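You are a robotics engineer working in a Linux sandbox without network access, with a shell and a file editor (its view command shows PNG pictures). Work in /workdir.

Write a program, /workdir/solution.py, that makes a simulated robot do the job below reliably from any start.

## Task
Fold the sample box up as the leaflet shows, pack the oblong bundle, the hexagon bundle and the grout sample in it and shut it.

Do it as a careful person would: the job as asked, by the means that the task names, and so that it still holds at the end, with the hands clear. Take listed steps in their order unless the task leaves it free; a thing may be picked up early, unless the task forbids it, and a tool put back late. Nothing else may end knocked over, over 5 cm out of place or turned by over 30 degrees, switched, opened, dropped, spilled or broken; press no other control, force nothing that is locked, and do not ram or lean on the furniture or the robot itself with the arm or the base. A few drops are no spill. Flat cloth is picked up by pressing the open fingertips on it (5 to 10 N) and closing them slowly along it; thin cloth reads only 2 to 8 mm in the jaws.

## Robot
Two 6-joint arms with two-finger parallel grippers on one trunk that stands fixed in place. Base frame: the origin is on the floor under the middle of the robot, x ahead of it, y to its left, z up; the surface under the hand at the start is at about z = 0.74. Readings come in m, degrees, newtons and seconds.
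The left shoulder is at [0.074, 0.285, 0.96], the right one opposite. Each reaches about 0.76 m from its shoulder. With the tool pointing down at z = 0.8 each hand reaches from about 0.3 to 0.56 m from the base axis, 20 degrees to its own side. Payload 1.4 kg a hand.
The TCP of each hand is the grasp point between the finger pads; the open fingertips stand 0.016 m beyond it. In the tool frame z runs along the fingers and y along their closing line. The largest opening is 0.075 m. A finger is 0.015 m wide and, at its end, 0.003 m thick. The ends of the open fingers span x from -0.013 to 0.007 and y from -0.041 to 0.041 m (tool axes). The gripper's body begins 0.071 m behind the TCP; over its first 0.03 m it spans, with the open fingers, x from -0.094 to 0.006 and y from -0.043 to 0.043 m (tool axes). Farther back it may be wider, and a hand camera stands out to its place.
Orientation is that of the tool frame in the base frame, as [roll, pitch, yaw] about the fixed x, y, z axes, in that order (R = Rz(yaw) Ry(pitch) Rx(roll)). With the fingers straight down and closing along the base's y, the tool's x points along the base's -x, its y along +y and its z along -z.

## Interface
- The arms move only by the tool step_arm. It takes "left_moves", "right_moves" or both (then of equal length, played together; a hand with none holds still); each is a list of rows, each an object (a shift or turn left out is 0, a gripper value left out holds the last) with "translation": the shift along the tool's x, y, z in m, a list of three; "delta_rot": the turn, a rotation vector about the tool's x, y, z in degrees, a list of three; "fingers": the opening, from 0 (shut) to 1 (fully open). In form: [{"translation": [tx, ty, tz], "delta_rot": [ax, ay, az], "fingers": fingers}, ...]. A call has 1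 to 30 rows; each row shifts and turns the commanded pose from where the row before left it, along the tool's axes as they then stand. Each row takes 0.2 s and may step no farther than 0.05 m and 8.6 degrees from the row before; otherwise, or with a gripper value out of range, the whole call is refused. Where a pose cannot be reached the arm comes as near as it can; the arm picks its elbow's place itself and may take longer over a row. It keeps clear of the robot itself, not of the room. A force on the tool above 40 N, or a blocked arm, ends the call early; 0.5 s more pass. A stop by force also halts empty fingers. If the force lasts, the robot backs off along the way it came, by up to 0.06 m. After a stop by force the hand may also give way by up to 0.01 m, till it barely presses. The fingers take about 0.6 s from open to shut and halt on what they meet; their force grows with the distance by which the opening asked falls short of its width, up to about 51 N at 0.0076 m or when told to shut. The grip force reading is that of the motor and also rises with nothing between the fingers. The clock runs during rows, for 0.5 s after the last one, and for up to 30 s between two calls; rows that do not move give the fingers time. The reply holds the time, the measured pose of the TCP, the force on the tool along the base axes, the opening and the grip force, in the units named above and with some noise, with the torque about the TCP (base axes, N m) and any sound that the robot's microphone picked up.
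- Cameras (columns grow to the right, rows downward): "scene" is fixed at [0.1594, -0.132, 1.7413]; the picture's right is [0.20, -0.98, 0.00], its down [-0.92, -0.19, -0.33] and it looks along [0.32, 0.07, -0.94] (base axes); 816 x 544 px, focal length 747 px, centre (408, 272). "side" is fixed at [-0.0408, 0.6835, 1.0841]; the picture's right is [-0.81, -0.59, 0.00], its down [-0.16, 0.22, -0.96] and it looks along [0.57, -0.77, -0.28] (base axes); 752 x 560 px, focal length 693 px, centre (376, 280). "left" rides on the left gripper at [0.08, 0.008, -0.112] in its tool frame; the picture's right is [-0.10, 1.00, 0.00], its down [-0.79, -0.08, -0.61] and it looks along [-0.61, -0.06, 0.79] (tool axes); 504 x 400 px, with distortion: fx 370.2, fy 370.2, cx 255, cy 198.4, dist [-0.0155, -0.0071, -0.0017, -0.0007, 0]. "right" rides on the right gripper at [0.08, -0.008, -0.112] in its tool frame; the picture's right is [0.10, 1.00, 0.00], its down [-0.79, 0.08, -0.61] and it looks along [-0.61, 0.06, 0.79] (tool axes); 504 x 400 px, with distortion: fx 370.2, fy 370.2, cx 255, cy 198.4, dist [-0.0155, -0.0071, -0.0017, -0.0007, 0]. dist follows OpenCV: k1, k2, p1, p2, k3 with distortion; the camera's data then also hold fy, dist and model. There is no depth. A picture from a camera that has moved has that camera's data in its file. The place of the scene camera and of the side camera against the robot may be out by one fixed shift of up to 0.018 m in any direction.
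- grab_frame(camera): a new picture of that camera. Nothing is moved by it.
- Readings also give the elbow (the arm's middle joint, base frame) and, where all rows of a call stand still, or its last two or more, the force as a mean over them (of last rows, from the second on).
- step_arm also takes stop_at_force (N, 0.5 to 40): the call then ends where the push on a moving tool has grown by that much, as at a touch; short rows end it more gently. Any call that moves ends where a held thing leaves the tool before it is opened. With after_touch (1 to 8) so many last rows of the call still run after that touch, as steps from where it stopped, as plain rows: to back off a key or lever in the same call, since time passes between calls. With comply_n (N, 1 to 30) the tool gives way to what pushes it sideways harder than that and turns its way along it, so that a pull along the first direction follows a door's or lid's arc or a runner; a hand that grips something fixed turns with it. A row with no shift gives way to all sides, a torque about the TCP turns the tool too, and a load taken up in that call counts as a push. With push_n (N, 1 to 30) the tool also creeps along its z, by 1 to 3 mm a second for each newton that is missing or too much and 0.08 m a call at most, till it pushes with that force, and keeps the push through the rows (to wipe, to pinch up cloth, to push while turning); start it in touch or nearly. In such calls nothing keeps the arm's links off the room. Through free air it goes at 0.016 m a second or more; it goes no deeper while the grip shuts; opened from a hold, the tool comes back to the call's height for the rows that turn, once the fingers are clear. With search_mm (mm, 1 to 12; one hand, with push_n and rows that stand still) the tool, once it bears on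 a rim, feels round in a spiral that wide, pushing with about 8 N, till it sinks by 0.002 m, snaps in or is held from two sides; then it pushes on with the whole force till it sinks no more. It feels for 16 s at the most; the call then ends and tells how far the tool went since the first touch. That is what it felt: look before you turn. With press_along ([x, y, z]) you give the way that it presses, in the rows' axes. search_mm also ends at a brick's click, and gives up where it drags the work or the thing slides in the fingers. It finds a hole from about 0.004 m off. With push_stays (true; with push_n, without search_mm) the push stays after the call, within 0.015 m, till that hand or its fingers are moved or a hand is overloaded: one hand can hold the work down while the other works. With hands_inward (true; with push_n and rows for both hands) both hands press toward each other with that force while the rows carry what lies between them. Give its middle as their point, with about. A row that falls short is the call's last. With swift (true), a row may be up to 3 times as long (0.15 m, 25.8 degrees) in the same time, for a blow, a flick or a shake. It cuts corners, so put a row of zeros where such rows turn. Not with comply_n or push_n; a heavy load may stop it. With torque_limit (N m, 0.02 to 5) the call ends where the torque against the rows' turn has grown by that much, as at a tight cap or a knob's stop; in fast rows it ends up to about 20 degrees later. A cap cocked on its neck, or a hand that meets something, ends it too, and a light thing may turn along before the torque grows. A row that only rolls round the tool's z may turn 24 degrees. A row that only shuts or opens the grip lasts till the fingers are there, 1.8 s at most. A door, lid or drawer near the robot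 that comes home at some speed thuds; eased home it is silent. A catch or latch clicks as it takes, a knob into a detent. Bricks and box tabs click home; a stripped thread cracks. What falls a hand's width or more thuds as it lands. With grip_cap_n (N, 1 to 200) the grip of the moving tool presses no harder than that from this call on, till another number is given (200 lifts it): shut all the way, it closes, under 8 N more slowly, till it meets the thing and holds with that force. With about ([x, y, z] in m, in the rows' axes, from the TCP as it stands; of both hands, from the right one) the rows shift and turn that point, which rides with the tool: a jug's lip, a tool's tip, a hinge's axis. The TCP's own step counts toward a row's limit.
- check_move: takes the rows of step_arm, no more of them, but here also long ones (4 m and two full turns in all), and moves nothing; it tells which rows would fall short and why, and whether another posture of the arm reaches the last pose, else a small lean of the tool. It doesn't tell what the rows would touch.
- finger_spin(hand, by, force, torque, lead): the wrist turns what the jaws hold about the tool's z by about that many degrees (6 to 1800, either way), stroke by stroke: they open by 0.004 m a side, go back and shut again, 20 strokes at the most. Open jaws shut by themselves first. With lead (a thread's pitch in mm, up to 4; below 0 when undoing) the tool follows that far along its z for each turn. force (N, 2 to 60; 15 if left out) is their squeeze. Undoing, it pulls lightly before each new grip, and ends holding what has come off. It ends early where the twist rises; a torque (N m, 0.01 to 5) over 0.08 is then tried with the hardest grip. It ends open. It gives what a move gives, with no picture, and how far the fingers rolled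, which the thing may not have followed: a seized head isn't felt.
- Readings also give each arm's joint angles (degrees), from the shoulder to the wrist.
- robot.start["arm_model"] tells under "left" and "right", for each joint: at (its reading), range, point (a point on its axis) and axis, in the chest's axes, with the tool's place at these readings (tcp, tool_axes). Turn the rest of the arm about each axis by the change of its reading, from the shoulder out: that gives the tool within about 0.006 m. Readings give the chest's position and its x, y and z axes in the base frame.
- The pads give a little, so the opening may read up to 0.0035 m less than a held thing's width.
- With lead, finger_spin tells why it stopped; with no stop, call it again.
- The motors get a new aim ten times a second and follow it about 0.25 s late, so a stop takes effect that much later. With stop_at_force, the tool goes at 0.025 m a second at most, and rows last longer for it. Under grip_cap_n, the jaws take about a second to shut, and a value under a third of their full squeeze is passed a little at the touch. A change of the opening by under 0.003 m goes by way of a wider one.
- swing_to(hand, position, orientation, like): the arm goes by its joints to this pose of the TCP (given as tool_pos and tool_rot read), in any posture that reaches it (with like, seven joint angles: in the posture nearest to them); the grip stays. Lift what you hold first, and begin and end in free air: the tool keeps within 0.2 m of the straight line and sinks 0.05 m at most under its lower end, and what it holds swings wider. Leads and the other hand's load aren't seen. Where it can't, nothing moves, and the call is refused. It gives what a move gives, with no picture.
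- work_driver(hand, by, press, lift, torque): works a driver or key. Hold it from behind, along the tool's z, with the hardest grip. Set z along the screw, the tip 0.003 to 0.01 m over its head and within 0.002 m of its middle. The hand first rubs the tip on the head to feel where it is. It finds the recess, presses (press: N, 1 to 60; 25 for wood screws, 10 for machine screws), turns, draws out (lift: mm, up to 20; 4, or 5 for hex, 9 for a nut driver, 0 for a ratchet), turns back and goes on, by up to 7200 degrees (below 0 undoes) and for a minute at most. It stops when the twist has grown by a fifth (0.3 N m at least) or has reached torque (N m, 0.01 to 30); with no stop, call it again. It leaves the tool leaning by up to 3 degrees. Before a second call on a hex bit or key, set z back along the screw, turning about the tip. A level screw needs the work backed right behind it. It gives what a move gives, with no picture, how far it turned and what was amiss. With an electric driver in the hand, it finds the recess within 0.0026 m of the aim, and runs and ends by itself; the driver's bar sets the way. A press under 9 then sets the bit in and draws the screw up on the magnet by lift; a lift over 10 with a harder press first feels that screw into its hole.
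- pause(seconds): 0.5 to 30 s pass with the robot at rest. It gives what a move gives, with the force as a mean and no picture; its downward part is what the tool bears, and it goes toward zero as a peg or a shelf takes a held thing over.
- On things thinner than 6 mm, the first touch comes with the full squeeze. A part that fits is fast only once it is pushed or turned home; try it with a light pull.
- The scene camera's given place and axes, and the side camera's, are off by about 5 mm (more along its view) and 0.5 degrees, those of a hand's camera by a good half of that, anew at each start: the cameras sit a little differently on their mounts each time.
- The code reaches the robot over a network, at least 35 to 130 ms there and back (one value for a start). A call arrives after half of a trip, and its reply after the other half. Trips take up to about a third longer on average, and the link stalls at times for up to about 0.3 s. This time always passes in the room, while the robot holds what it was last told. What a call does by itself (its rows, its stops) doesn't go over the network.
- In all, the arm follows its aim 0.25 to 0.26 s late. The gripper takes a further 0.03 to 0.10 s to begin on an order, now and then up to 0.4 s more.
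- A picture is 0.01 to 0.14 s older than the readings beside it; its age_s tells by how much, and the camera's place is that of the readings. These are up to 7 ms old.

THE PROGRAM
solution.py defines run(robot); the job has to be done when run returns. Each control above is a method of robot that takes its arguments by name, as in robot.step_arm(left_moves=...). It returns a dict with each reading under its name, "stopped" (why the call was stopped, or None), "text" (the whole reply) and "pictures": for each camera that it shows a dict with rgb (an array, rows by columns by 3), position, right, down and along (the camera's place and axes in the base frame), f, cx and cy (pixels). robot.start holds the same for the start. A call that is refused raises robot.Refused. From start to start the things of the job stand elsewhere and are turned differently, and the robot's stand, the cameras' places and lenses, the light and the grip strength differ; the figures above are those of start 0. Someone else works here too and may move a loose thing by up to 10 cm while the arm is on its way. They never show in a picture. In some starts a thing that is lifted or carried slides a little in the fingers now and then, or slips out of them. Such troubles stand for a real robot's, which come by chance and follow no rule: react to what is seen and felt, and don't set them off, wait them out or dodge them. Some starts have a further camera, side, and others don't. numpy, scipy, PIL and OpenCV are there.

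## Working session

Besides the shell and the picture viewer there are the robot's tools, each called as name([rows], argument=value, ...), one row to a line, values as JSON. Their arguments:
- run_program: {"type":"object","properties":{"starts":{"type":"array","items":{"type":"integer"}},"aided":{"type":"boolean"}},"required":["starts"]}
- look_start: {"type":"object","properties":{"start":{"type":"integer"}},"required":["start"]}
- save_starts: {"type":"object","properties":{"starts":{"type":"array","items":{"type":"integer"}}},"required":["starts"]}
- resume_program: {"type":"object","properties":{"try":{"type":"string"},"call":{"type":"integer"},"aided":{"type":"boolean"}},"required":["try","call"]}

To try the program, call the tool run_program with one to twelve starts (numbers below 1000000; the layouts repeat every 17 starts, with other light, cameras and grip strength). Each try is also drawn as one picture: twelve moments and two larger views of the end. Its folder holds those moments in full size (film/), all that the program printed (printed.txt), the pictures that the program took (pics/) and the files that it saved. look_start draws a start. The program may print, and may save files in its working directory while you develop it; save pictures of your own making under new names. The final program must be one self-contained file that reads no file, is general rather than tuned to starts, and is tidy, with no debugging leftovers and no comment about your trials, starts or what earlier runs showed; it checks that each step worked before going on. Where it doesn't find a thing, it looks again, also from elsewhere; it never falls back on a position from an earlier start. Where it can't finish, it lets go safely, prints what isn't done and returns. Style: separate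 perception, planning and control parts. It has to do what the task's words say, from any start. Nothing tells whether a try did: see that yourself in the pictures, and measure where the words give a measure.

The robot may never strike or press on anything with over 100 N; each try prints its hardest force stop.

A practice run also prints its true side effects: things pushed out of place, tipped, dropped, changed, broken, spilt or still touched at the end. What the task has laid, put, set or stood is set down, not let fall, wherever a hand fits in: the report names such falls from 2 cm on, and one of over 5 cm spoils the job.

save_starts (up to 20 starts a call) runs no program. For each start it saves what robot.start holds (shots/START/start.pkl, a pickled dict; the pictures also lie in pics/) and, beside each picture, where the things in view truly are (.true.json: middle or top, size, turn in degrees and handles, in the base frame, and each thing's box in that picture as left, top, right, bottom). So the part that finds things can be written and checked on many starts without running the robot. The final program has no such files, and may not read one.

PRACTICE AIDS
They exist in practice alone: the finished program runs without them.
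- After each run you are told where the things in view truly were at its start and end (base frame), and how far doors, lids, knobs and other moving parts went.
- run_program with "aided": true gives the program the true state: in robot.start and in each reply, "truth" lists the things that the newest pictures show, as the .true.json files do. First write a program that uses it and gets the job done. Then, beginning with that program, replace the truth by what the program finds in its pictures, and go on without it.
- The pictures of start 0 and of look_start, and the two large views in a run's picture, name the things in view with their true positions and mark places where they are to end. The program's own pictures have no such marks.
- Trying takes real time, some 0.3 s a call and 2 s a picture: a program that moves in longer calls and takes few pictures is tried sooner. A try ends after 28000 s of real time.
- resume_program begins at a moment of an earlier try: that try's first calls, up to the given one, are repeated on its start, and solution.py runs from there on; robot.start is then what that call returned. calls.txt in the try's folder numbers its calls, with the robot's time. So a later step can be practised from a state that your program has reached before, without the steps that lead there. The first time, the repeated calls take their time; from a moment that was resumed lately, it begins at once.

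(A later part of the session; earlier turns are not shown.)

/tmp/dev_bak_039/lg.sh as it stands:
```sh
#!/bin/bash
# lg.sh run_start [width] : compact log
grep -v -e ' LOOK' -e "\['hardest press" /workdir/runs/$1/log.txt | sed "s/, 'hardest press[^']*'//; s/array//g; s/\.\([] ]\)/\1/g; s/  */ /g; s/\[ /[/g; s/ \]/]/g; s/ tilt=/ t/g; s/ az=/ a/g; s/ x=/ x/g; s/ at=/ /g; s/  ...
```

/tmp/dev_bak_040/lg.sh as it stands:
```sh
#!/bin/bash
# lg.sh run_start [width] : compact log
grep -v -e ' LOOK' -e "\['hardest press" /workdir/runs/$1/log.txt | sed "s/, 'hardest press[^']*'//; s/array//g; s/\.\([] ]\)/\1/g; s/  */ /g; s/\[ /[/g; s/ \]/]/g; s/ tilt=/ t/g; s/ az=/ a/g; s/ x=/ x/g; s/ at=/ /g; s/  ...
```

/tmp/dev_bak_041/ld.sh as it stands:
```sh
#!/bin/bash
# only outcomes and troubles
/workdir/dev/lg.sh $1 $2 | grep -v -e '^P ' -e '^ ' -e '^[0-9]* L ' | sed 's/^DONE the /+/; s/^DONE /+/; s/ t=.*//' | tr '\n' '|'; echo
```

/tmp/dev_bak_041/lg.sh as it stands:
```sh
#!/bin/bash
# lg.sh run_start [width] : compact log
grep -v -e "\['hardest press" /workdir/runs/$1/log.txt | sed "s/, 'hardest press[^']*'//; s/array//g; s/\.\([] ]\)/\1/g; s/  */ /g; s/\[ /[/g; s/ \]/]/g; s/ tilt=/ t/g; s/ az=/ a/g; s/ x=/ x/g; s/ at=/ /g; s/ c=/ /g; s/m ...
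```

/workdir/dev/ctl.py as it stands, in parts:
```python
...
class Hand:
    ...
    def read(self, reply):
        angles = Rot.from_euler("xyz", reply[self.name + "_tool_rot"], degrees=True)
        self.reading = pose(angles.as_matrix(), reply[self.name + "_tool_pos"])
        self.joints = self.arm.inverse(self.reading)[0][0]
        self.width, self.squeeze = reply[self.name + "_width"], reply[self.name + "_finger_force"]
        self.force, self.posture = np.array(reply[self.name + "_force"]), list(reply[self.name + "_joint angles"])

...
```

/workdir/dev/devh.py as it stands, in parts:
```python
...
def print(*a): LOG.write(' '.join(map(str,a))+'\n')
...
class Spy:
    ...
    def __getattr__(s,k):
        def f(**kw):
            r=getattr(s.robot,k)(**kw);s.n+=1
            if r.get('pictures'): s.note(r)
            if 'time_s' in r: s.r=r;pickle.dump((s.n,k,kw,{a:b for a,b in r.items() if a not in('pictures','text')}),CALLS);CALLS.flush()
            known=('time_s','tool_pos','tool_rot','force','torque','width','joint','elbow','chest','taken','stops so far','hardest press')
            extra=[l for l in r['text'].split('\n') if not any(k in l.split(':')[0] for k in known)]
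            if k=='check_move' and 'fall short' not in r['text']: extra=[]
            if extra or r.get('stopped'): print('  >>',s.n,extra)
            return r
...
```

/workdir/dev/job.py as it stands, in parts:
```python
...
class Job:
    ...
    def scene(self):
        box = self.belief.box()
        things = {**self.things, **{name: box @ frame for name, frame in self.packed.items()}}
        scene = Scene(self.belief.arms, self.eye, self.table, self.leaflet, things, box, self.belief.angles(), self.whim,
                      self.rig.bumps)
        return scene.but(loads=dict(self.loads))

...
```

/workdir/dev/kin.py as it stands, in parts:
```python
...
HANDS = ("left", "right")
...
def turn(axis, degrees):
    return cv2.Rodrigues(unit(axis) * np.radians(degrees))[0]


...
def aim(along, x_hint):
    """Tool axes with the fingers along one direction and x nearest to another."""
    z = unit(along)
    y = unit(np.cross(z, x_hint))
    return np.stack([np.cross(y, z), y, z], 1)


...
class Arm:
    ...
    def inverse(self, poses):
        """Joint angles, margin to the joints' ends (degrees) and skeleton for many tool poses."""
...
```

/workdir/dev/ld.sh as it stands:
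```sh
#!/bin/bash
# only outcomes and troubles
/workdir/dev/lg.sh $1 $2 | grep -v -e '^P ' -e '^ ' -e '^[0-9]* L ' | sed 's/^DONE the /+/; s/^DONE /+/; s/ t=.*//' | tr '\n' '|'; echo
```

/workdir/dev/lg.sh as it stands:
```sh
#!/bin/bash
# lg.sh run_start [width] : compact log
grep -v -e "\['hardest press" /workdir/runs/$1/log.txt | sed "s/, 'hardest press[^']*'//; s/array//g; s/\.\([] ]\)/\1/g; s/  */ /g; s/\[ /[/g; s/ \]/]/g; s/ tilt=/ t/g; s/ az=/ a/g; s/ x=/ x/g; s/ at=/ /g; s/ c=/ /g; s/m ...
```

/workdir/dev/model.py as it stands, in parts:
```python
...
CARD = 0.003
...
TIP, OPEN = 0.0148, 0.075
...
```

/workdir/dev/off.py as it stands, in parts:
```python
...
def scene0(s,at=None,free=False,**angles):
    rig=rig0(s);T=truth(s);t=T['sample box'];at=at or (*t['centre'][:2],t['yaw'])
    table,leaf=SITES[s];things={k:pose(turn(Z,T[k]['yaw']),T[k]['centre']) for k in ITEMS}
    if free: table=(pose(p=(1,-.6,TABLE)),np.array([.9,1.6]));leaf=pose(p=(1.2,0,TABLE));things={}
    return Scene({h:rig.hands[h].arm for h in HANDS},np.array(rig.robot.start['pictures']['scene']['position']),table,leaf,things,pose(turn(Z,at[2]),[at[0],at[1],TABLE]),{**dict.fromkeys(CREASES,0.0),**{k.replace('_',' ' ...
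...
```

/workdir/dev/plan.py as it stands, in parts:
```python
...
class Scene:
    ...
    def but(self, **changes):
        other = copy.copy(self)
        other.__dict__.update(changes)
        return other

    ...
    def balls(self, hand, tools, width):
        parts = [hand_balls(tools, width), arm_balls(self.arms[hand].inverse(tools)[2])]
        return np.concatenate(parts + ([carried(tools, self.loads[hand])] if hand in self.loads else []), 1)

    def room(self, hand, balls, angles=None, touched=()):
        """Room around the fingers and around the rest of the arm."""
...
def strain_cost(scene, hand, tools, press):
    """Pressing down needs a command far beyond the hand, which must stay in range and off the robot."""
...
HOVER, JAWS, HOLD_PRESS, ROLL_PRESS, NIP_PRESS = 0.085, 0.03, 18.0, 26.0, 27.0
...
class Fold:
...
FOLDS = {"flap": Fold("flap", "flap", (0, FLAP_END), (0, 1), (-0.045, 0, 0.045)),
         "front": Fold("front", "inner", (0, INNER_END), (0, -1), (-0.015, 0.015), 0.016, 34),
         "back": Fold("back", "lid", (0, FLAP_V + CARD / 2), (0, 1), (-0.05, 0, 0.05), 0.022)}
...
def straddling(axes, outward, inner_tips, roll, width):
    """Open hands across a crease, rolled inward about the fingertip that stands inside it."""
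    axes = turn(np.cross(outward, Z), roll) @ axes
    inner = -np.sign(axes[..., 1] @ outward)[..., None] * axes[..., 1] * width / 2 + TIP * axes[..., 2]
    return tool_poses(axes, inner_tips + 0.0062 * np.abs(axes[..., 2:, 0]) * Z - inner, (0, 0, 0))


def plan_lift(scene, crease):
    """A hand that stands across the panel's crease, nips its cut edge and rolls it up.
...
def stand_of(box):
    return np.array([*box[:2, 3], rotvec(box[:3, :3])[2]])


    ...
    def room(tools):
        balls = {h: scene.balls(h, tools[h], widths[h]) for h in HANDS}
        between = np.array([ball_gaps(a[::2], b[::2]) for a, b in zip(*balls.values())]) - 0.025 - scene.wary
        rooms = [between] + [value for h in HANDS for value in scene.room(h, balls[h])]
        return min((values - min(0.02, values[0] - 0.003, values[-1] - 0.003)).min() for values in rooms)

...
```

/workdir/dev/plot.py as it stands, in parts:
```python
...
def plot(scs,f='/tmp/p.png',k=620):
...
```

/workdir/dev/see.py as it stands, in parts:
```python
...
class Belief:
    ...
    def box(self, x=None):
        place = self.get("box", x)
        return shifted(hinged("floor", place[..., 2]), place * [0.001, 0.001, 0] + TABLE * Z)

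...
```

```bash
cd /workdir; cp -r dev /tmp/dev_bak_042; for s in 2 4 5 6 7 9 10 12 13 14 15 16; do echo "== $s: $(dev/ld.sh 042_start$s | cut -c1-900)"; done
```

```text
== 2: moving the samples aside: it has been moved|+moving the samples aside 56|the near side: its edge did not come up|+near side 240|+far side 338|+front wall's edge 378|+near front ear 400|+far front ear 434|+near back ear 470|+far back ear 490|+near front ear 490|+far front ear 490|+front wall 524|+inner wall 578|+far wing 670|+near wing 756|+flap 819|+back wall 842|+back wall 887|+packing the oblong bundle 913|packing the hexagon bundle: no way to carry it|packing the hexagon bundle: no way to carry it|packing the hexagon bundle: no way to carry it|packing the hexagon bundle: no way to carry it|packing the hexagon bundle: no way to carry it|packing the hexagon bundle: no way to carry it|+packing the hexagon bundle 949|FAILURE packing the hexagon bundle|
== 4: +moving the samples aside 72|the far side: its edge did not come up|the far side: the box is not bent as it seemed|the far side: its edge did not come up|the far side: its edge did not come up|the far side: the box is not bent as it seemed|the far side: its edge did not come up|+far side 635|FAILURE the far side|
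== 5: moving the samples aside: it is not where it was|+moving the samples aside 96|+near side 174|+far side 263|+front wall's edge 317|+near front ear 339|+far front ear 361|+near back ear 394|+far back ear 414|+near front ear 414|+far front ear 414|+front wall 449|+inner wall 517|+far wing 593|+near wing 677|+flap 740|+back wall 763|+back wall 808|+packing the oblong bundle 835|+packing the hexagon bundle 866|+packing the grout sample 894|+shutting the lid 1050|
== 6: +moving the samples aside 66|+near side 138|+far side 221|+front wall's edge 254|+near front ear 275|+far front ear 308|+near back ear 342|+far back ear 362|+near front ear 362|+far front ear 362|+front wall 396|+inner wall 451|+far wing 524|+near wing 609|+flap 674|+back wall 695|+back wall 740|+packing the oblong bundle 769|+packing the hexagon bundle 789|+packing the grout sample 813|+shutting the lid 952|
== 7: +moving the samples aside 71|+near side 162|+far side 258|+front wall's edge 293|+near front ear 316|+far front ear 350|+near back ear 382|+far back ear 405|+near front ear 405|+far front ear 405|+front wall 439|+inner wall 495|+far wing 575|the near wing: no way to reach the near wing|+near wing 706|+flap 770|+back wall 792|+back wall 838|+packing the oblong bundle 865|+packing the hexagon bundle 890|packing the grout sample: it has been moved|+packing the grout sample 920|+shutting the lid 1059|
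== 9: moving the samples aside: it is not between the fingers|moving the samples aside: a move was stopped: stopped in row 15 (right hand): the held thing left the tool|moving the samples aside: it is not where it was|+moving the samples aside 88|+near side 174|+far side 267|+front wall's edge 298|+near front ear 321|+far front ear 357|+near back ear 392|+far back ear 414|+near front ear 414|+far front ear 414|+front wall 448|the right arm's command is uncertain: it found no way there; nothing moved|+inner wall 512|+far wing 595|the near wing: no way to reach the near wing|+near wing 711|+flap 777|+back wall 799|+back wall 843|packing the oblong bundle: it is not where it was|packing the oblong bundle: the oblong bundle is not to be seen|packing the oblong bundle: the oblong bundle is not to be seen|packing the oblong bundle: the oblong bundle is not to be seen|packing the oblong bundle: the o
== 10: moving the samples aside: the grout sample is not to be seen|moving the samples aside: the grout sample is not to be seen|moving the samples aside: the grout sample is not to be seen|moving the samples aside: the grout sample is not to be seen|moving the samples aside: the grout sample is not to be seen|moving the samples aside: the grout sample is not to be seen|moving the samples aside: the grout sample is not to be seen|moving the samples aside: the grout sample is not to be seen|moving the samples aside: the grout sample is not to be seen|+moving the samples aside 299|FAILURE moving the samples aside|
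== 12: +moving the samples aside 73|+near side 153|+far side 248|+front wall's edge 280|+near front ear 300|+far front ear 320|+near back ear 357|+far back ear 380|+near front ear 380|+far front ear 380|+front wall 413|+inner wall 465|+far wing 600|+near wing 773|+flap 835|+back wall 858|+back wall 903|+packing the oblong bundle 928|+packing the hexagon bundle 951|+packing the grout sample 978|+shutting the lid 1135|
== 13: +moving the samples aside 26|+near side 102|+far side 206|+front wall's edge 244|+near front ear 264|+far front ear 287|+near back ear 319|+far back ear 340|+near front ear 340|+far front ear 340|+front wall 374|+inner wall 441|+far wing 558|+near wing 698|+flap 771|+back wall 793|+back wall 838|+packing the oblong bundle 865|+packing the hexagon bundle 893|packing the grout sample: it is not where it was|+packing the grout sample 952|+shutting the lid 1098|
== 14: +moving the samples aside 45|+far side 121|+near side 226|+front wall's edge 256|+near front ear 277|+far front ear 312|+near back ear 333|+far back ear 357|+near front ear 357|+far front ear 357|+front wall 392|+inner wall 446|+far wing 530|the near wing: no way to reach the near wing|+near wing 640|+flap 703|+back wall 727|+back wall 772|+packing the oblong bundle 799|+packing the hexagon bundle 825|+packing the grout sample 850|+shutting the lid 997|
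== 15: +moving the samples aside 76|+far side 148|+near side 238|+front wall's edge 272|+near front ear 292|+far front ear 328|+near back ear 363|+far back ear 382|+near front ear 382|+far front ear 382|+front wall 416|the inner wall: a move was stopped: stopped in row 4 (right hand): the held thing left the tool|+inner wall 504|+far wing 630|+near wing 714|+flap 778|+back wall 802|+back wall 847|+packing the oblong bundle 877|packing the hexagon bundle: it is not between the fingers|+packing the hexagon bundle 924|+packing the grout sample 949|+shutting the lid 1089|
== 16: moving the samples aside: it has been moved|moving the samples aside: no free way|+moving the samples aside 117|+near side 212|+far side 336|+front wall's edge 404|+near front ear 431|+far front ear 465|+near back ear 501|+far back ear 538|+near front ear 538|+far front ear 538|+front wall 572|+inner wall 627|+far wing 710|+near wing 793|+flap 858|+back wall 895|+back wall 938|packing the oblong bundle: the box is not bent as it seemed|+packing the oblong bundle 970|+packing the hexagon bundle 996|+packing the grout sample 1025|+shutting the lid 1273|
```

```bash
cd /workdir; awk '/DONE packing the grout/{f=1} f' runs/042_start16/log.txt | cut -c1-190 | head -60
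```

```text
DONE packing the grout sample 1025 t=1644 cpu=513
PLAN 1025 raise 0.18 l c=0.18 at=-50.0 tilt=16 az=90 x=-137 | -
  >> 1027 ['head pan, tilt: [11.3, 62.6]']
1030 LOOK rls 54-0 154-0 139-3  box -9 -7 -2 fw=104/99
  >> 1031 ['head pan, tilt: [11.3, 62.6]']
  >> 1032 ['head pan, tilt: [11.3, 62.6]']
  >> 1033 ['head pan, tilt: [11.3, 62.6]']
  >> 1034 ['head pan, tilt: [11.3, 62.6]']
  >> 1035 ['head pan, tilt: [11.3, 62.6]']
  >> 1036 ['head pan, tilt: [11.3, 62.6]']
  >> 1037 ['head pan, tilt: [11.3, 62.6]']
  >> 1038 ['head pan, tilt: [11.3, 62.6]']
  >> 1039 ['head pan, tilt: [11.3, 62.6]']
  >> 1040 ['head pan, tilt: [11.3, 62.6]']
  >> 1041 ['head pan, tilt: [11.3, 62.6]']
  >> 1042 ['head pan, tilt: [11.3, 62.6]']
  >> 1043 ['head pan, tilt: [11.3, 62.6]']
  >> 1044 ['head pan, tilt: [11.3, 62.6]']
  >> 1045 ['head pan, tilt: [11.3, 62.6]']
  >> 1046 ['head pan, tilt: [11.3, 62.6]']
  >> 1047 ['head pan, tilt: [11.3, 62.6]']
  >> 1048 ['head pan, tilt: [11.3, 62.6]']
  >> 1049 ['head pan, tilt: [11.3, 62.6]']
  >> 1050 ['head pan, tilt: [11.3, 62.6]']
  >> 1051 ['head pan, tilt: [11.3, 62.6]']
  >> 1052 ['head pan, tilt: [11.3, 62.6]']
  >> 1053 ['head pan, tilt: [11.3, 62.6]']
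  >> 1054 ['head pan, tilt: [11.3, 62.6]']
  >> 1055 ['head pan, tilt: [11.3, 62.6]']
  CHECK 1057 over back=4 inner=93 top=86 2
  >> 1058 ['head pan, tilt: [11.3, 62.6]']
  >> 1059 ['head pan, tilt: [11.3, 62.6]']
  >> 1060 ['head pan, tilt: [11.3, 62.6]']
  >> 1062 ['head pan, tilt: [11.3, 62.6]']
  >> 1063 ['head pan, tilt: [11.3, 62.6]']
1066 LOOK lrs 138-2 125-8 103-2  box -10 -7 -1 back=18/4 lid=27/42 fw=105/99
PLAN 1067 tuck 1.93 r c=1.60 at=-30.0 tilt=28 az=-180 x=180 | l c=0.33 at=-30.0 tilt=24 az=60 x=150
  >> 1069 ['head pan, tilt: [11.3, 62.6]']
1072 LOOK lrs 0-0 49-14 51-1  box -10 -7 -1 back=16/4 lid=29/42 fw=105/99
  >> 1073 ['head pan, tilt: [11.3, 62.6]']
  >> 1074 ['head pan, tilt: [11.3, 62.6]']
   1074 15/295 at -27 229 114 FF [ 0.  -1.1  0.9] miss -3 -0 -2 w75 | 62 46 6
  >> 1076 ['head pan, tilt: [11.3, 62.6]']
   1076 30/295 at -27 216 123 FF [ 0.1 -1.1  0.6] miss -3 1 -2 w74 | 62 50 7
  >> 1078 ['head pan, tilt: [11.3, 62.6]']
   1078 45/295 at -26 204 131 FF [ 0.1 -1.1  0.4] miss -4 1 -1 w74 | 62 54 8
  >> 1080 ['head pan, tilt: [11.3, 62.6]']
   1080 60/295 at -27 189 138 FF [ 0.1 -1.1  0.3] miss -3 4 1 w75 | 62 59 10
  >> 1082 ['head pan, tilt: [11.3, 62.6]']
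   1082 74/295 at -28 178 145 FF [ 0.1 -0.9  0.1] miss -2 3 0 w75 | 62 62 11
  >> 1084 ['head pan, tilt: [11.3, 62.6]']
   1084 89/295 at -28 165 149 FF [ 0.1 -0.8 -0.1] miss -2 2 1 w75 | 62 66 12
  >> 1086 ['head pan, tilt: [11.3, 62.6]']
   1086 104/295 at -29 150 153 FF [ 0.1 -0.8 -0.2] miss -1 3 2 w75 | 62 69 14
  >> 1088 ['head pan, tilt: [11.3, 62.6]']
   1088 118/295 at -29 138 159 FF [ 0.1 -0.7 -0.1] miss -1 1 1 w75 | 62 73 15
  >> 1090 ['head pan, tilt: [11.3, 62.6]']
   1090 133/295 at -29 123 162 FF [ 0.1 -0.7 -0.2] miss -1 2 2 w75 | 62 77 16
  >> 1092 ['head pan, tilt: [11.3, 62.6]']
   1092 148/295 at -30 109 166 FF [-0.  -0.7 -0.1] miss 0 1 0 w75 | 62 81 17
```

```bash
cd /workdir; sed -i "s/'hardest press')/'hardest press','head pan')/" dev/devh.py; sed -i '/head pan/d' runs/042_start*/log.txt; awk '/DONE the flap/{f=1} f' runs/042_start16/log.txt | grep -v "^   [0-9]\|SPOT" | cut -c1-190 | head -70; echo; awk '/DONE the flap/{f=1} f' runs/042_start5/log.txt | grep -v "^   [0-9]\|SPOT" | cut -c1-190 | head -16
```

```text
DONE the flap 858 t=1406 cpu=465
PLAN 858 slide [ 39. -10.  -0.] 1 0.00 r c=0.00 at=[-122.    0.    0.] tilt=1 az=-180 x=-90 | -
864 LOOK lrs 121-8 65-0 109-0  box -8 -9 -2 
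  CHECK 867 pinched  2 r: w=2.3 miss=[-0.  1.  0.]
872 LOOK rls 58-7 108-13 98-0  box -10 -7 -1 
PLAN 873 lid lift 0.86 l c=0.36 at=[  0. 308.   0.] tilt=44 az=147 x=-161 | r c=0.07 at=[ 40. -20.   3.] tilt=12 az=-90 x=-121
879 LOOK lrs 72-6 89-0 134-0  box -10 -7 -1 
  CHECK 884 pinched  2 l: w=2.2 miss=[0. 0. 1.] r: w=0.0 miss=[-0.  1.  3.]
  CHECK 885 lifted  2 r: w=0.0 miss=[ 0. -0.  2.]
895 LOOK lrs 73-0 79-20 114-3 * box -10 -7 -1 back=20 lid=3/21 flap=65/55 nw=105/100
DONE the back wall 895 t=1468 cpu=479
PLAN 896 back 0.96 l c=0.32 at=-50.0 tilt=24 az=112 x=-158 | r c=0.64 at=[-50. -30.   3.] tilt=12 az=-150 x=149
901 LOOK lrs 57-14 69-14 98-9  box -10 -7 -1 back=20/7 lid=4/21 flap=63/55 nw=104/100
  CHECK 929 over flap=61 inner=93 lid=79 nw=100 top=86 2 r: w=0.0 miss=[ 2. -1.  2.]
938 LOOK lrs 85-0 93-22 76-19  box -9 -7 -1 back=38 lid=4/40 flap=66/62 nw=102/100 fw=121/99
DONE the back wall 938 t=1525 cpu=489
PLAN 938 carry oblong bundle 0.42 - | -
943 LOOK lrs 132-1 0-0 116-3 ** box -9 -7 -2 lid=34/40 fw=111/99
packing the oblong bundle: the box is not bent as it seemed
PLAN 943 carry oblong bundle 1.03 - | -
948 LOOK lrs 126-2 0-0 125-3  box -9 -7 -2 lid=36/40 fw=109/99
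  CHECK 953 taken  2 r: w=50.7 miss=[ 1. -0.  1.]
960 LOOK rls 31-2 100-2 116-3  box -9 -7 -2 
  CHECK 968 put  2 r: w=50.7 miss=[-2. -2. -0.]
DONE packing the oblong bundle 970 t=1567 cpu=497
PLAN 970 carry hexagon bundle 1.90 - | -
975 LOOK lrs 179-1 0-0 135-3  box -9 -7 -2 fw=106/99
  CHECK 981 taken  2 r: w=51.4 miss=[ 0. -1.  2.]
987 LOOK rls 21-0 152-5 125-3  box -9 -7 -2 fw=105/99
  CHECK 993 put  2 r: w=51.4 miss=[3. 1. 2.]
DONE packing the hexagon bundle 996 t=1593 cpu=500
PLAN 996 carry grout sample 1.21 - | -
1002 LOOK rls 103-8 0-0 140-3  box -9 -7 -2 
  CHECK 1007 taken  2 l: w=46.7 miss=[0. 0. 1.]
1014 LOOK lrs 44-0 78-9 89-1  box -9 -7 -2 fw=104/99
  CHECK 1023 put  2 l: w=46.7 miss=[ 2. -1.  1.]
DONE packing the grout sample 1025 t=1644 cpu=513
PLAN 1025 raise 0.18 l c=0.18 at=-50.0 tilt=16 az=90 x=-137 | -
1030 LOOK rls 54-0 154-0 139-3  box -9 -7 -2 fw=104/99
  CHECK 1057 over back=4 inner=93 top=86 2
1066 LOOK lrs 138-2 125-8 103-2  box -10 -7 -1 back=18/4 lid=27/42 fw=105/99
PLAN 1067 tuck 1.93 r c=1.60 at=-30.0 tilt=28 az=-180 x=180 | l c=0.33 at=-30.0 tilt=24 az=60 x=150
1072 LOOK lrs 0-0 49-14 51-1  box -10 -7 -1 back=16/4 lid=29/42 fw=105/99
  CHECK 1131 over back=15 fw=99 inner=93 lid=85 top=86 2
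1137 LOOK lrs 0-0 0-84 0-10 AMISS 10.6*** box 141 84 41 TILT 90 back=90 lid=52
  CHECK 1235 tucked  2 l: w=0.1 miss=[123.  -2.  13.] r: w=36.4 miss=[-4. -8. -6.]
  CHECK 1253 pressed  2 l: w=0.1 miss=[122.  -6.  13.] r: w=61.7 miss=[10.  1.  0.]
1262 LOOK lrs 0-96 0-35 0-79 AMISS 12.0*** box 126 61 -2 TILT 90 back=100 lid=85 nbe=86~7 nw=100~5 fbe=96~6 fw=105~5
1267 LOOK lrs 0-1 0-14 0-53 AMISS 6.6*** box 112 31 -2 TILT 90 flap=86~6 nbe=86~8 nw=100~7 fbe=96~7 fw=105~7
1273 LOOK lrs 0-0 0-78 0-69 AMISS 9.9*** box 112 31 -2 TILT 90 lid=85 flap=86~6 nbe=101~8 nw=100~7 fbe=96~7 fw=105~7
DONE shutting the lid 1273 t=1887 cpu=601

DONE the flap 740 t=1086 cpu=206
PLAN 741 lid lift 0.55 l c=0.24 at=[-45. 308.   0.] tilt=40 az=135 x=-166 | r c=0.07 at=[40. 15.  3.] tilt=12 az=-150 x=179
746 LOOK lrs 101-1 103-0 125-0  box -2 4 0 
  CHECK 752 pinched  2 l: w=2.0 miss=[-2.  0.  0.] r: w=0.1 miss=[6. 1. 2.]
  CHECK 753 lifted  2 r: w=0.1 miss=[7. 1. 2.]
763 LOOK lrs 102-0 106-0 133-0  box -1 4 0 back=16/18 lid=3/-0 flap=59/59
DONE the back wall 763 t=1123 cpu=212
PLAN 764 back 0.88 l c=0.31 at=-50.0 tilt=16 az=90 x=-114 | r c=0.42 at=[-25. -42.   3.] tilt=0 az=-180 x=180
769 LOOK lrs 51-0 68-4 116-0  box -1 4 0 
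  CHECK 798 over inner=93 lid=10 top=86 2 r: w=0.0 miss=[ 4. -0.  1.]
808 LOOK lrs 97-0 109-8 114-0  box -1 3 0 back=38/39 lid=2/0 flap=58/59 nw=106/102 fw=102/100
DONE the back wall 808 t=1183 cpu=222
PLAN 808 carry oblong bundle 1.10 - | -
814 LOOK rls 147-11 0-0 172-0  box -2 3 0 
  CHECK 818 taken  2 l: w=50.9 miss=[0. 1. 1.]
825 LOOK lrs 31-1 102-12 124-0  box -1 3 0 
```

```bash
cd /workdir; grep "PLAN.*ear" runs/042_start16/log.txt | cut -c1-80; grep -h "PLAN.*ear 135" runs/04[12]_*/log.txt | cut -c1-60; echo == 10; grep "SPOT.* g " runs/042_start10/log.txt | head -16 | cut -c1-100; echo == 9; head -50 runs/042_start9/log.txt | cut -c1-170
```

```text
PLAN 117 lift near 0.05 l c=0.05 at=[-74. -55.   3.] tilt=7 az=106 x=82 | -
PLAN 155 near 0.81 r c=0.73 at=-55.0 tilt=32 az=-135 x=99 | l c=0.07 at=[ 25. -5
PLAN 406 near front ear 150 lead 0 0.77 r c=0.25 at=[-121. -116.    0.] tilt=7 a
PLAN 445 far front ear 150 lead 22 1.32 r c=0.64 at=[ 121. -116.    0.] tilt=19 
PLAN 480 near back ear 135 lead 22 2.74 r c=0.80 at=[-121.  108.    0.] tilt=21 
PLAN 517 far back ear 135 lead 22 1.97 l c=0.12 at=[121. 116.   0.] tilt=20 az=7
PLAN 723 lift near wing 0.05 l c=0.05 at=[-62. 200.   3.] tilt=7 az=106 x=82 | -
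PLAN 762 near wing 2.71 r c=0.58 at=200.0 tilt=24 az=-135 x=-109 | l c=0.36 at=[
PLAN 480 near back ear 135 lead 22 2.74 r c=0.80 at=[-121.  
PLAN 517 far back ear 135 lead 22 1.97 l c=0.12 at=[121. 116
== 10
  SPOT right g 0.07 [680. 263.] (array([433., 257.]), -72)
  SPOT scene g 0.47 [257.   5.] (array([10., -1.]), 4)
  SPOT right g 0.08 [ 387. -453.] (array([ 140., -459.]), -86)
  SPOT scene g 0.41 [257.   5.] (array([10., -1.]), 4)
  SPOT right g 0.09 [ 285. -271.] (array([  38., -277.]), 70)
  SPOT scene g 0.47 [257.   5.] (array([10., -1.]), 4)
  SPOT right g 0.09 [ 449. -249.] (array([ 202., -255.]), 70)
  SPOT scene g 0.47 [257.   5.] (array([10., -1.]), 4)
  SPOT right g 0.07 [ 496. -365.] (array([ 249., -371.]), -80)
  SPOT scene g 0.48 [257.   5.] (array([10., -1.]), 4)
  SPOT right g 0.06 [711.  40.] (array([464.,  34.]), -72)
  SPOT scene g 0.48 [257.   5.] (array([10., -1.]), 4)
  SPOT left g 0.09 [245. 329.] (array([ -2., 323.]), 4)
  SPOT scene g 0.48 [257.   5.] (array([10., -1.]), 4)
  SPOT right g 0.34 [251.   7.] (array([4., 1.]), 4)
  SPOT scene g 0.47 [251.   6.] (array([4., 0.]), 4)
== 9
PLAN 0 survey 0.95 [210.0038632520695, 161.7882437236545, 86.12160302600628] 0.00 - | -
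  SPOT right o 0.82 [ 421. -294.] (array([ 1., -1.]), 2)
  SPOT right h 0.77 [ 317. -195.] (array([3., 0.]), 0)
  SPOT right g 0.75 [ 705. -178.] (array([ 9., -2.]), 4)
PLAN 2 carry hexagon bundle 0.05 - | -
7 LOOK lrs 115-1 39-0 166-6  box 1 -1 0 
  SPOT right h 0.87 [ 314. -193.] (array([0., 2.]), 0)
  CHECK 11 taken  0 r: w=50.5 miss=[ 2. -0.  1.]
moving the samples aside: it is not between the fingers
  >> 13 ['stopped in row 1 (right hand): the held thing left the tool; the commanded pose is now the measured one']
21 LOOK lrs 116-1 96-2 148-5  box 0 -2 0 
  SPOT right h 0.43 [617. 160.] (array([306., 361.]), -22)
  SPOT scene h 0.83 [ 313. -203.] (array([ 2., -2.]), 0)
PLAN 23 carry hexagon bundle 0.17 - | -
28 LOOK lrs 119-1 42-0 163-7  box -1 -2 0 
  SPOT right h 0.87 [ 309. -201.] (array([-2.,  0.]), -4)
  CHECK 32 taken  0 r: w=50.7 miss=[ 0. -0. -1.]
  >> 35 ['stopped in row 15 (right hand): the held thing left the tool; the commanded pose is now the measured one']
moving the samples aside: a move was stopped: stopped in row 15 (right hand): the held thing left the tool; the commanded pose is now the measured one
43 LOOK lrs 123-1 91-20 136-7  box -3 -4 0 
  SPOT right h 0.56 [637. 319.] (array([194., 636.]), -70)
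  SPOT scene h 0.48 [ 781. -171.] (array([338., 146.]), -34)
  SPOT right h 0.83 [ 444. -331.] (array([  1., -14.]), 0)
PLAN 49 carry oblong bundle 0.94 - | -
55 LOOK lrs 105-1 32-0 168-3  box -3 -4 0 
  SPOT right o 0.37 [ 413. -299.] (array([-7., -6.]), -4)
  CHECK 61 taken  0 r: w=51.6 miss=[-1.  1. -0.]
67 LOOK rls 6-0 103-1 170-3  box -3 -4 0 
  CHECK 75 put  0 r: w=51.3 miss=[ 0.  1. -0.]
PLAN 76 carry hexagon bundle 0.34 - | -
81 LOOK lrs 110-1 0-0 169-3  box -3 -4 0 
  SPOT right h 0.29 [ 393. -377.] (array([-131.,   69.]), -26)
moving the samples aside: it is not where it was
  SPOT right h 0.34 [ 383. -435.] (array([-141.,   11.]), 0)
  SPOT scene h 0.48 [ 229. -481.] (array([-295.,  -35.]), 2)
  SPOT right h 0.38 [ 312. -316.] (array([-212.,  130.]), -26)
  SPOT scene h 0.87 [ 517. -465.] (array([ -7., -19.]), 0)
DONE moving the samples aside 88 t=101 cpu=21
PLAN 88 lift near 0.05 l c=0.05 at=[-74.  55.   3.] tilt=7 az=106 x=82 | -
93 LOOK rls 76-1 69-1 193-2  box -5 -5 0 
96 LOOK ls 34-1 188-3  box -5 -4 0 
  CHECK 102 rolled  0 l: w=48.4 miss=[-6.  2.  6.]
107 LOOK lrs 68-1 77-0 173-6  box -4 -4 0 near=3/3
  CHECK 111 rolled  0 l: w=56.6 miss=[ 6. -4.  2.]
117 LOOK lrs 56-1 76-0 175-5  box -4 -5 -1 near=18/18
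PLAN 119 near 2.26 r c=0.70 at=55.0 tilt=24 az=-135 x=-109 | l c=0.29 at=[25. 60.  3.] tilt=24 az=60 x=-120
125 LOOK rls 47-1 45-1 173-6  box -5 -5 -1 
  CHECK 136 over near=55 0 l: w=0.0 miss=[ 5. -2.  3.] r: w=0.0 miss=[ 2.  1. -1.]
  CHECK 165 over near=141 nbe=-12 nfe=-12 0 l: w=0.0 miss=[ 8. -3.  5.] r: w=0.0 miss=[16.  2. -2.]
174 LOOK lrs 98-1 93-0 173-1  box -6 -5 -1 near=87/85 nfe=-8/-7 nbe=-6/-7
```

```bash
cd /workdir; cat dev/track.py; echo == 4; awk '/DONE moving/{f=1} f' runs/042_start4/log.txt | head -44 | cut -c1-170
```

```text
# ----------------------------------------------------------------------------- perception: keeping track of the box

class Evidence:
    """What a view says about the box's shape: where it shows card, where something else, and where lines."""

    def __init__(self, belief, view):
        self.view, self.shrink = view, 2
        self.kind, self.table = (cv2.resize(np.float32(image), None, fx=1 / self.shrink, fy=1 / self.shrink, interpolation=cv2.INTER_AREA)
                                 for image in (view.kind, view.table))
        self.lines = cv2.GaussianBlur(np.clip(view.lines / 0.035 - 0.8, -0.5, 1) * (view.lines > 0), (0, 0), 1.2)
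        scale = view.f * 0.001 / np.linalg.norm(belief.camera(view)[:3, 3] - belief.box()[:3, 3])
        self.area = (self.shrink / scale) ** 2

    def masks(self, camera, frames, moving):
        """The box's silhouette for each of many sets of frames, between which only some panels differ."""
        corners = [self.view.project(camera, ring @ frame[:, :3, :3].transpose(0, 2, 1) + frame[:, None, :3, 3])
                   for ring, frame in zip(EDGES.corners, frames)]
        corners = [(np.int32(16 * ((pixels + 0.5) / self.shrink - 0.5)), depth.max(1) > 0.03) for pixels, depth in corners]

        def draw(mask, panels, k):
            for pixels, ahead in (corners[i] for i in np.flatnonzero(panels)):
                if ahead[k]:
                    cv2.fillConvexPoly(mask, cv2.convexHull(pixels[k]), 1, shift=4)
            return mask

        still = draw(np.zeros(self.kind.shape, np.uint8), ~moving, 0)
        return (draw(still.copy(), moving, k) for k in range(frames.shape[1]))

    def misfit(self, belief):
        """The area (square mm) in which the box is expected and something else is seen."""
        mask, = self.masks(belief.camera(self.view), belief.frames(belief.mean[None]), EDGES.family(()))
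        return self.area * (cv2.erode(mask, np.ones((3, 3))) * self.table).sum()

    def scores(self, camera, frames, moving, lines=True):
        """How well each of many shapes fits, roughly as log odds."""
        scores = np.array([cv2.mean(self.kind, mask)[0] * cv2.countNonZero(mask) for mask in self.masks(camera, frames, moving)])
        scores *= self.area / 130
        if lines:
            index = np.flatnonzero(EDGES.free & moving[EDGES.panel])[::2]
            F = frames[EDGES.panel[index]]
            points = (F[..., :3, :] @ np.column_stack([at_height(EDGES.point[index], CARD / 2), np.ones(len(index))])[:, None, :, None])
            points = points[..., 0].transpose(1, 0, 2)
            pixels, depth = self.view.project(camera, points)
            found = self.view.sample(self.lines, pixels, 0) * (depth > 0.03) * (points[..., 2] > TABLE + 0.009)
            some = np.abs(found).max(0) > 0
            share = EDGES.first_hits(frames, camera[:3, 3], points[:, some], EDGES.panel[index][some], (CARD / 2,))[1]
            scores += 0.5 * (found[:, some] * (share > 0.99)).sum(1)
        return scores


def doubt(off, spread):
    """Log odds against being so far off what was expected; surprises do happen."""
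    return 2.5 * np.log1p((off / spread) ** 2 / 4)


def scan_creases(belief, sights, creases):
    """Turn these creases, one at a time and with their neighbours, to where the box fits all views best."""
    cameras, x = [belief.camera(sight.view) for sight in sights], belief.mean.copy()
    at = {crease: belief.part[crease].start for crease in creases}
    index, spreads = list(at.values()), {}
    prior = np.sqrt(np.diag(belief.cov))[index]
    ways = [{crease: 1} for crease in creases] + [{PANELS[c][0]: k, c: -1} for c in creases if c in CHAINED and PANELS[c][0] in creases for k in (0.25, 0.5)]
    for round_ in range(3):
        before = x.copy()
        for way in ways:
            lead, size = max(way, key=lambda name: abs(way[name])), 1.2 if {"back", "lid"} & set(way) else 2.5
            reach = np.arange(1, 9) * size
            steps = np.r_[0, reach, -reach] if round_ or len(way) > 1 else np.r_[0, reach, -reach, np.arange(-60, 150, 1.6 * size) - x[at[lead]]]
            trials = np.tile(x, (len(steps), 1))
            for name, share in way.items():
                trials[:, at[name]] += share * steps
            frames = belief.frames(trials)
            scores = sum(sight.scores(camera, frames, EDGES.family(way)) for sight, camera in zip(sights, cameras))
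            scores -= doubt((trials - belief.mean)[:, index], prior).sum(1) + 1e3 * ~possible(belief, trials, frames)
            x = trials[scores.argmax()]
            if len(way) == 1:
                odds = np.exp(scores - scores.max())
                spreads[lead] = np.sqrt(odds @ (steps - steps[scores.argmax()]) ** 2 / odds.sum())
        if np.abs(x - before).max() < 2:
            break
    for crease, old in zip(creases, prior):
        if spreads[crease] < 0.6 * min(old, 11) or abs(x[at[crease]] - belief.angle(crease)) > old:
            belief.reset(crease, x[at[crease]], max(spreads[crease], SURE))


def possible(belief, trials, frames):
    """Which shapes keep above the table."""
    heights = [(ring @ frame[:, 2, :3].T + frame[:, 2, 3]).min(0) for ring, frame in zip(EDGES.corners, frames)]
    low = np.min(heights, 0)
    return low > min(low[0], TABLE) - 0.004


def search_anew(belief, sights, names, spreads):
    """Find the box's place, or a run of its creases, anew, far from where they were."""
    cameras, random = [belief.camera(sight.view) for sight in sights], np.random.default_rng(0)
    best, index = belief.mean[None], np.r_[tuple(belief.part[name] for name in names)]
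    moving = ~EDGES.family(()) if "box" in names else EDGES.family(names)
    for count, share in ((300, 1), (150, 0.35), (100, 0.12), (60, 0.05), (60, 0.025)):
        trials = best[np.arange(count) % len(best)]
        trials[len(best):, index] += share * random.normal(size=(count - len(best), len(index))) * spreads
        frames = belief.frames(trials)
        scores = sum(sight.scores(camera, frames, moving, False) for sight, camera in zip(sights, cameras))
        best = trials[np.argsort(1e3 * ~possible(belief, trials, frames) - scores)[:4]]
    for name in names:
        belief.reset(name, belief.get(name, best[0]), [6, 6, 2] if name == "box" else 5)


CHAIN, LID_CHAIN = ("front", "top", "inner"), ("back", "lid", "flap")
SURE, MISFIT, CHAINED = 2.5, 700, CHAIN[1:] + LID_CHAIN[1:]


def follow_box(belief, views):
    """Update the belief from views taken together. Tells whether the box, as now believed, agrees with them."""
    sights = [Evidence(belief, view) for view in views]
    for crease in belief.springy():
        belief.loosen(crease, 0.5 * (belief.spread(crease) < 2))
    prior = belief.mean.copy(), belief.cov.copy()

    def fit(search):
        belief.mean, belief.cov = prior[0].copy(), prior[1].copy()
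        if search:
            belief.loosen("box", [6, 6, 2])
            for crease in belief.springy():
                belief.loosen(crease, 4)
        if search == 2:
            for chain in (CHAIN, LID_CHAIN):
                if chain[0] in belief.springy():
                    search_anew(belief, sights, chain, 28)
        if search == 3:
            search_anew(belief, sights, ["box"], [55, 55, 16])
        unsure, cov = belief.unsure(SURE + 0.4), belief.cov.copy()
        if unsure:
            for view in views:
                fit_box(belief, view, unsure, 25)
            belief.cov = cov
            scan_creases(belief, sights, unsure)
        borne, belied = np.transpose([fit_box(belief, view, belief.unsure(6)) for view in views])
        amiss = max(np.max(belied / (borne + 40)) / 0.2, max(sight.misfit(belief) for sight in sights) / MISFIT)
        return borne.sum() - belied.sum() - 20 * min(search, 2), amiss, belief.mean, belief.cov, (borne, belied)

    fits = [fit(0)]
    while len(fits) < 4 and max(fits, key=lambda fit: fit[0])[1] > 1:
        fits.append(fit(len(fits)))
    _, amiss, belief.mean, belief.cov, seen = max(fits, key=lambda fit: fit[0])
    TRACE(amiss, seen, len(fits))
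    return amiss > 1
== 4
DONE moving the samples aside 72 t=83 cpu=14
PLAN 72 lift far 1.77 l c=1.77 at=[ 74. -55.   3.] tilt=15 az=-71 x=97 | -
77 LOOK rls 11-0 52-1 115-1  box 0 6 1 
80 LOOK ls 16-1 109-3  box 0 6 1 
  CHECK 87 rolled  0 l: w=47.9 miss=[7. 5. 8.]
92 LOOK lrs 13-1 11-0 97-1  box 0 7 0 far=22/0~10
  CHECK 97 rolled  0 l: w=46.7 miss=[7. 4. 8.]
102 LOOK lrs 15-1 11-0 98-3  box 0 6 0 far=9/0~11
108 LOOK lrs 6-0 10-0 93-0  box 0 6 0 far=9/0~11
114 LOOK lrs 61-12 109-2 112-4  box -1 5 0 far=-8/0
PLAN 114 lift far 1.90 l c=1.90 at=[ 74. -28.   3.] tilt=15 az=-71 x=97 | -
120 LOOK rls 64-1 34-1 103-1  box -2 5 0 far=-7/0
123 LOOK ls 22-1 97-1  box -2 5 0 far=-6/0
  CHECK 127 rolled  0 l: w=47.3 miss=[8. 4. 9.]
132 LOOK lrs 17-0 51-1 87-2  box -2 5 0 far=4/0~6
  CHECK 139 rolled  0 l: w=47.2 miss=[9. 4. 9.]
144 LOOK lrs 50-1 59-1 107-1  box -2 5 0 far=3/0
  CHECK 148 rolled  0 l: w=48.1 miss=[4. 4. 8.]
153 LOOK lrs 17-0 55-1 86-3  box -2 5 0 far=4/0~6
159 LOOK lrs 8-0 19-0 93-1  box -2 5 0 far=4/0~6
165 LOOK lrs 62-14 97-2 107-5  box -3 6 0 far=-8/0
the far side: its edge did not come up
171 LOOK lrs 72-7 108-2 121-4  box -3 6 0 far=-7/0 ffe=-1/0 fbe=2/0
PLAN 171 lift far 1.89 l c=1.89 at=[ 74. -28.   3.] tilt=15 az=-71 x=97 | -
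176 LOOK rls 102-0 47-1 104-1  box -3 5 0 far=-6/0
179 LOOK ls 21-1 97-1  box -3 5 0 far=-6/0
  CHECK 183 rolled  0 l: w=46.8 miss=[6. 4. 9.]
188 LOOK lrs 48-2 79-0 107-3  box -3 5 0 far=2/0
  CHECK 193 rolled  0 l: w=47.5 miss=[6. 4. 9.]
198 LOOK lrs 45-1 82-0 105-3  box -3 6 0 far=2/0
  CHECK 202 rolled  0 l: w=47.8 miss=[6. 4. 9.]
207 LOOK lrs 19-0 71-0 88-3  box -3 6 0 far=4/0~6
213 LOOK lrs 7-0 17-0 93-1  box -3 6 0 far=16/0~10
219 LOOK lrs 61-12 106-2 105-3  box -3 6 0 far=-7/0
PLAN 219 lift far 1.83 l c=1.83 at=[ 74. -55.   3.] tilt=15 az=-71 x=97 | -
225 LOOK rls 12-0 42-1 118-2  box -3 6 0 far=-6/0
228 LOOK ls 16-4 109-2  box -3 6 0 far=-6/0
  CHECK 234 rolled  0 l: w=47.2 miss=[8. 4. 9.]
239 LOOK lrs 14-1 11-0 99-1  box -3 6 1 far=9/0~11
  CHECK 244 rolled  0 l: w=47.0 miss=[8. 4. 9.]
249 LOOK lrs 14-0 12-0 99-0  box -3 5 1 far=22/0~10
255 LOOK lrs 48-8 11-0 117-1  box -3 5 1 far=20/0
PLAN 256 far 2.70 r c=1.08 at=-55.0 tilt=40 az=-67 x=-103 | l c=0.28 at=[-25.   0.   3.] tilt=12 az=120 x=-121
261 LOOK rls 84-0 64-2 125-2  box -3 5 1 far=-2/0
```

```bash
cd /workdir/dev; cat > t9.py <<'E'
exec(open('/workdir/dev/off.py').read())
def why(scene,crease,stances,place):
    fold=FOLDS[crease]
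    for s,yaw,lean in stances:
        axes=(aim(-Z, s * fold.along - np.tan(np.radians(yaw)) * fold.outward) @ turn(Y, -lean))[None]
        tips=fold.edge + (0.006 - OPEN) * fold.outward + np.outer([place], fold.along) + CARD * Z
        keys=np.stack([straddling(axes, fold.outward, tips, roll, OPEN) for roll in (-3, -3, fold.roll / 2, fold.roll)], 1)[0];keys[0,2,3]+=HOVER
        T=scene.box@keys;out=''
        for h in HANDS:
            q,m,_=scene.arms[h].inverse(T);out+=f' | {h[0]} m={m.round()} roll={q[1,5]:.0f}'
            if m.min()>0:
                r=[scene.room(h,scene.balls(h,T[k][None],OPEN),None,["table",*fold.family] if k else ()) for k in range(4)]
                out+=f" strain={strain_cost(scene,h,T[[1,3]],26).round(1)} rest={[int(1000*x[1][0]) for x in r]}"
        print(s,yaw,lean,place,out)
sc=scene0(4).but(things={})
for p in (-.055,.055): why(sc,'far',[(s,8,l) for s in(-1,1) for l in(7,19)],p)
print(stand_of(sc.leaflet),plan_lift(sc,'near')[0])
exec(open('plot.py').read());plot([scene0(4),scene0(10)])
E
python3 t9.py
```

```text
-1 8 7 -0.055  | l m=[23. 23. 22. 21.] roll=95 strain=[ 0. inf] rest=[60, 55, 63, 62] | r m=[-3.  6. 23. 33.] roll=-16
-1 8 19 -0.055  | l m=[18. 18. 15. 13.] roll=100 strain=[ 0. inf] rest=[59, 54, 62, 48] | r m=[28. 37. 55. 64.] roll=-16 strain=[0.9 inf] rest=[53, 48, 52, 54]
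1 8 7 -0.055  | l m=[31. 46. 55. 44.] roll=-65 strain=[ 0. inf] rest=[60, 55, 63, 57] | r m=[-28. -28. -35. -41.] roll=146
1 8 19 -0.055  | l m=[37. 49. 50. 38.] roll=-69 strain=[ 0. inf] rest=[62, 57, 64, 63] | r m=[-31. -31. -41. -51.] roll=149
-1 8 7 0.055  | l m=[31. 39. 39. 38.] roll=79 strain=[ 0. inf] rest=[62, 34, 64, 67] | r m=[-62. -55. -41. -32.] roll=-12
-1 8 19 0.055  | l m=[32. 34. 33. 33.] roll=84 strain=[ 0. inf] rest=[63, 48, 64, 67] | r m=[-31. -23.  -9.   1.] roll=-12
1 8 7 0.055  | l m=[31. 38. 38. 38.] roll=-80 strain=[ 0. inf] rest=[62, 57, 64, 67] | r m=[-54. -47. -39. -45.] roll=151
1 8 19 0.055  | l m=[32. 32. 32. 32.] roll=-86 strain=[ 0. inf] rest=[62, 53, 64, 67] | r m=[-82. -75. -63. -58.] roll=153
[0.5 0.1 6. ] inf
```

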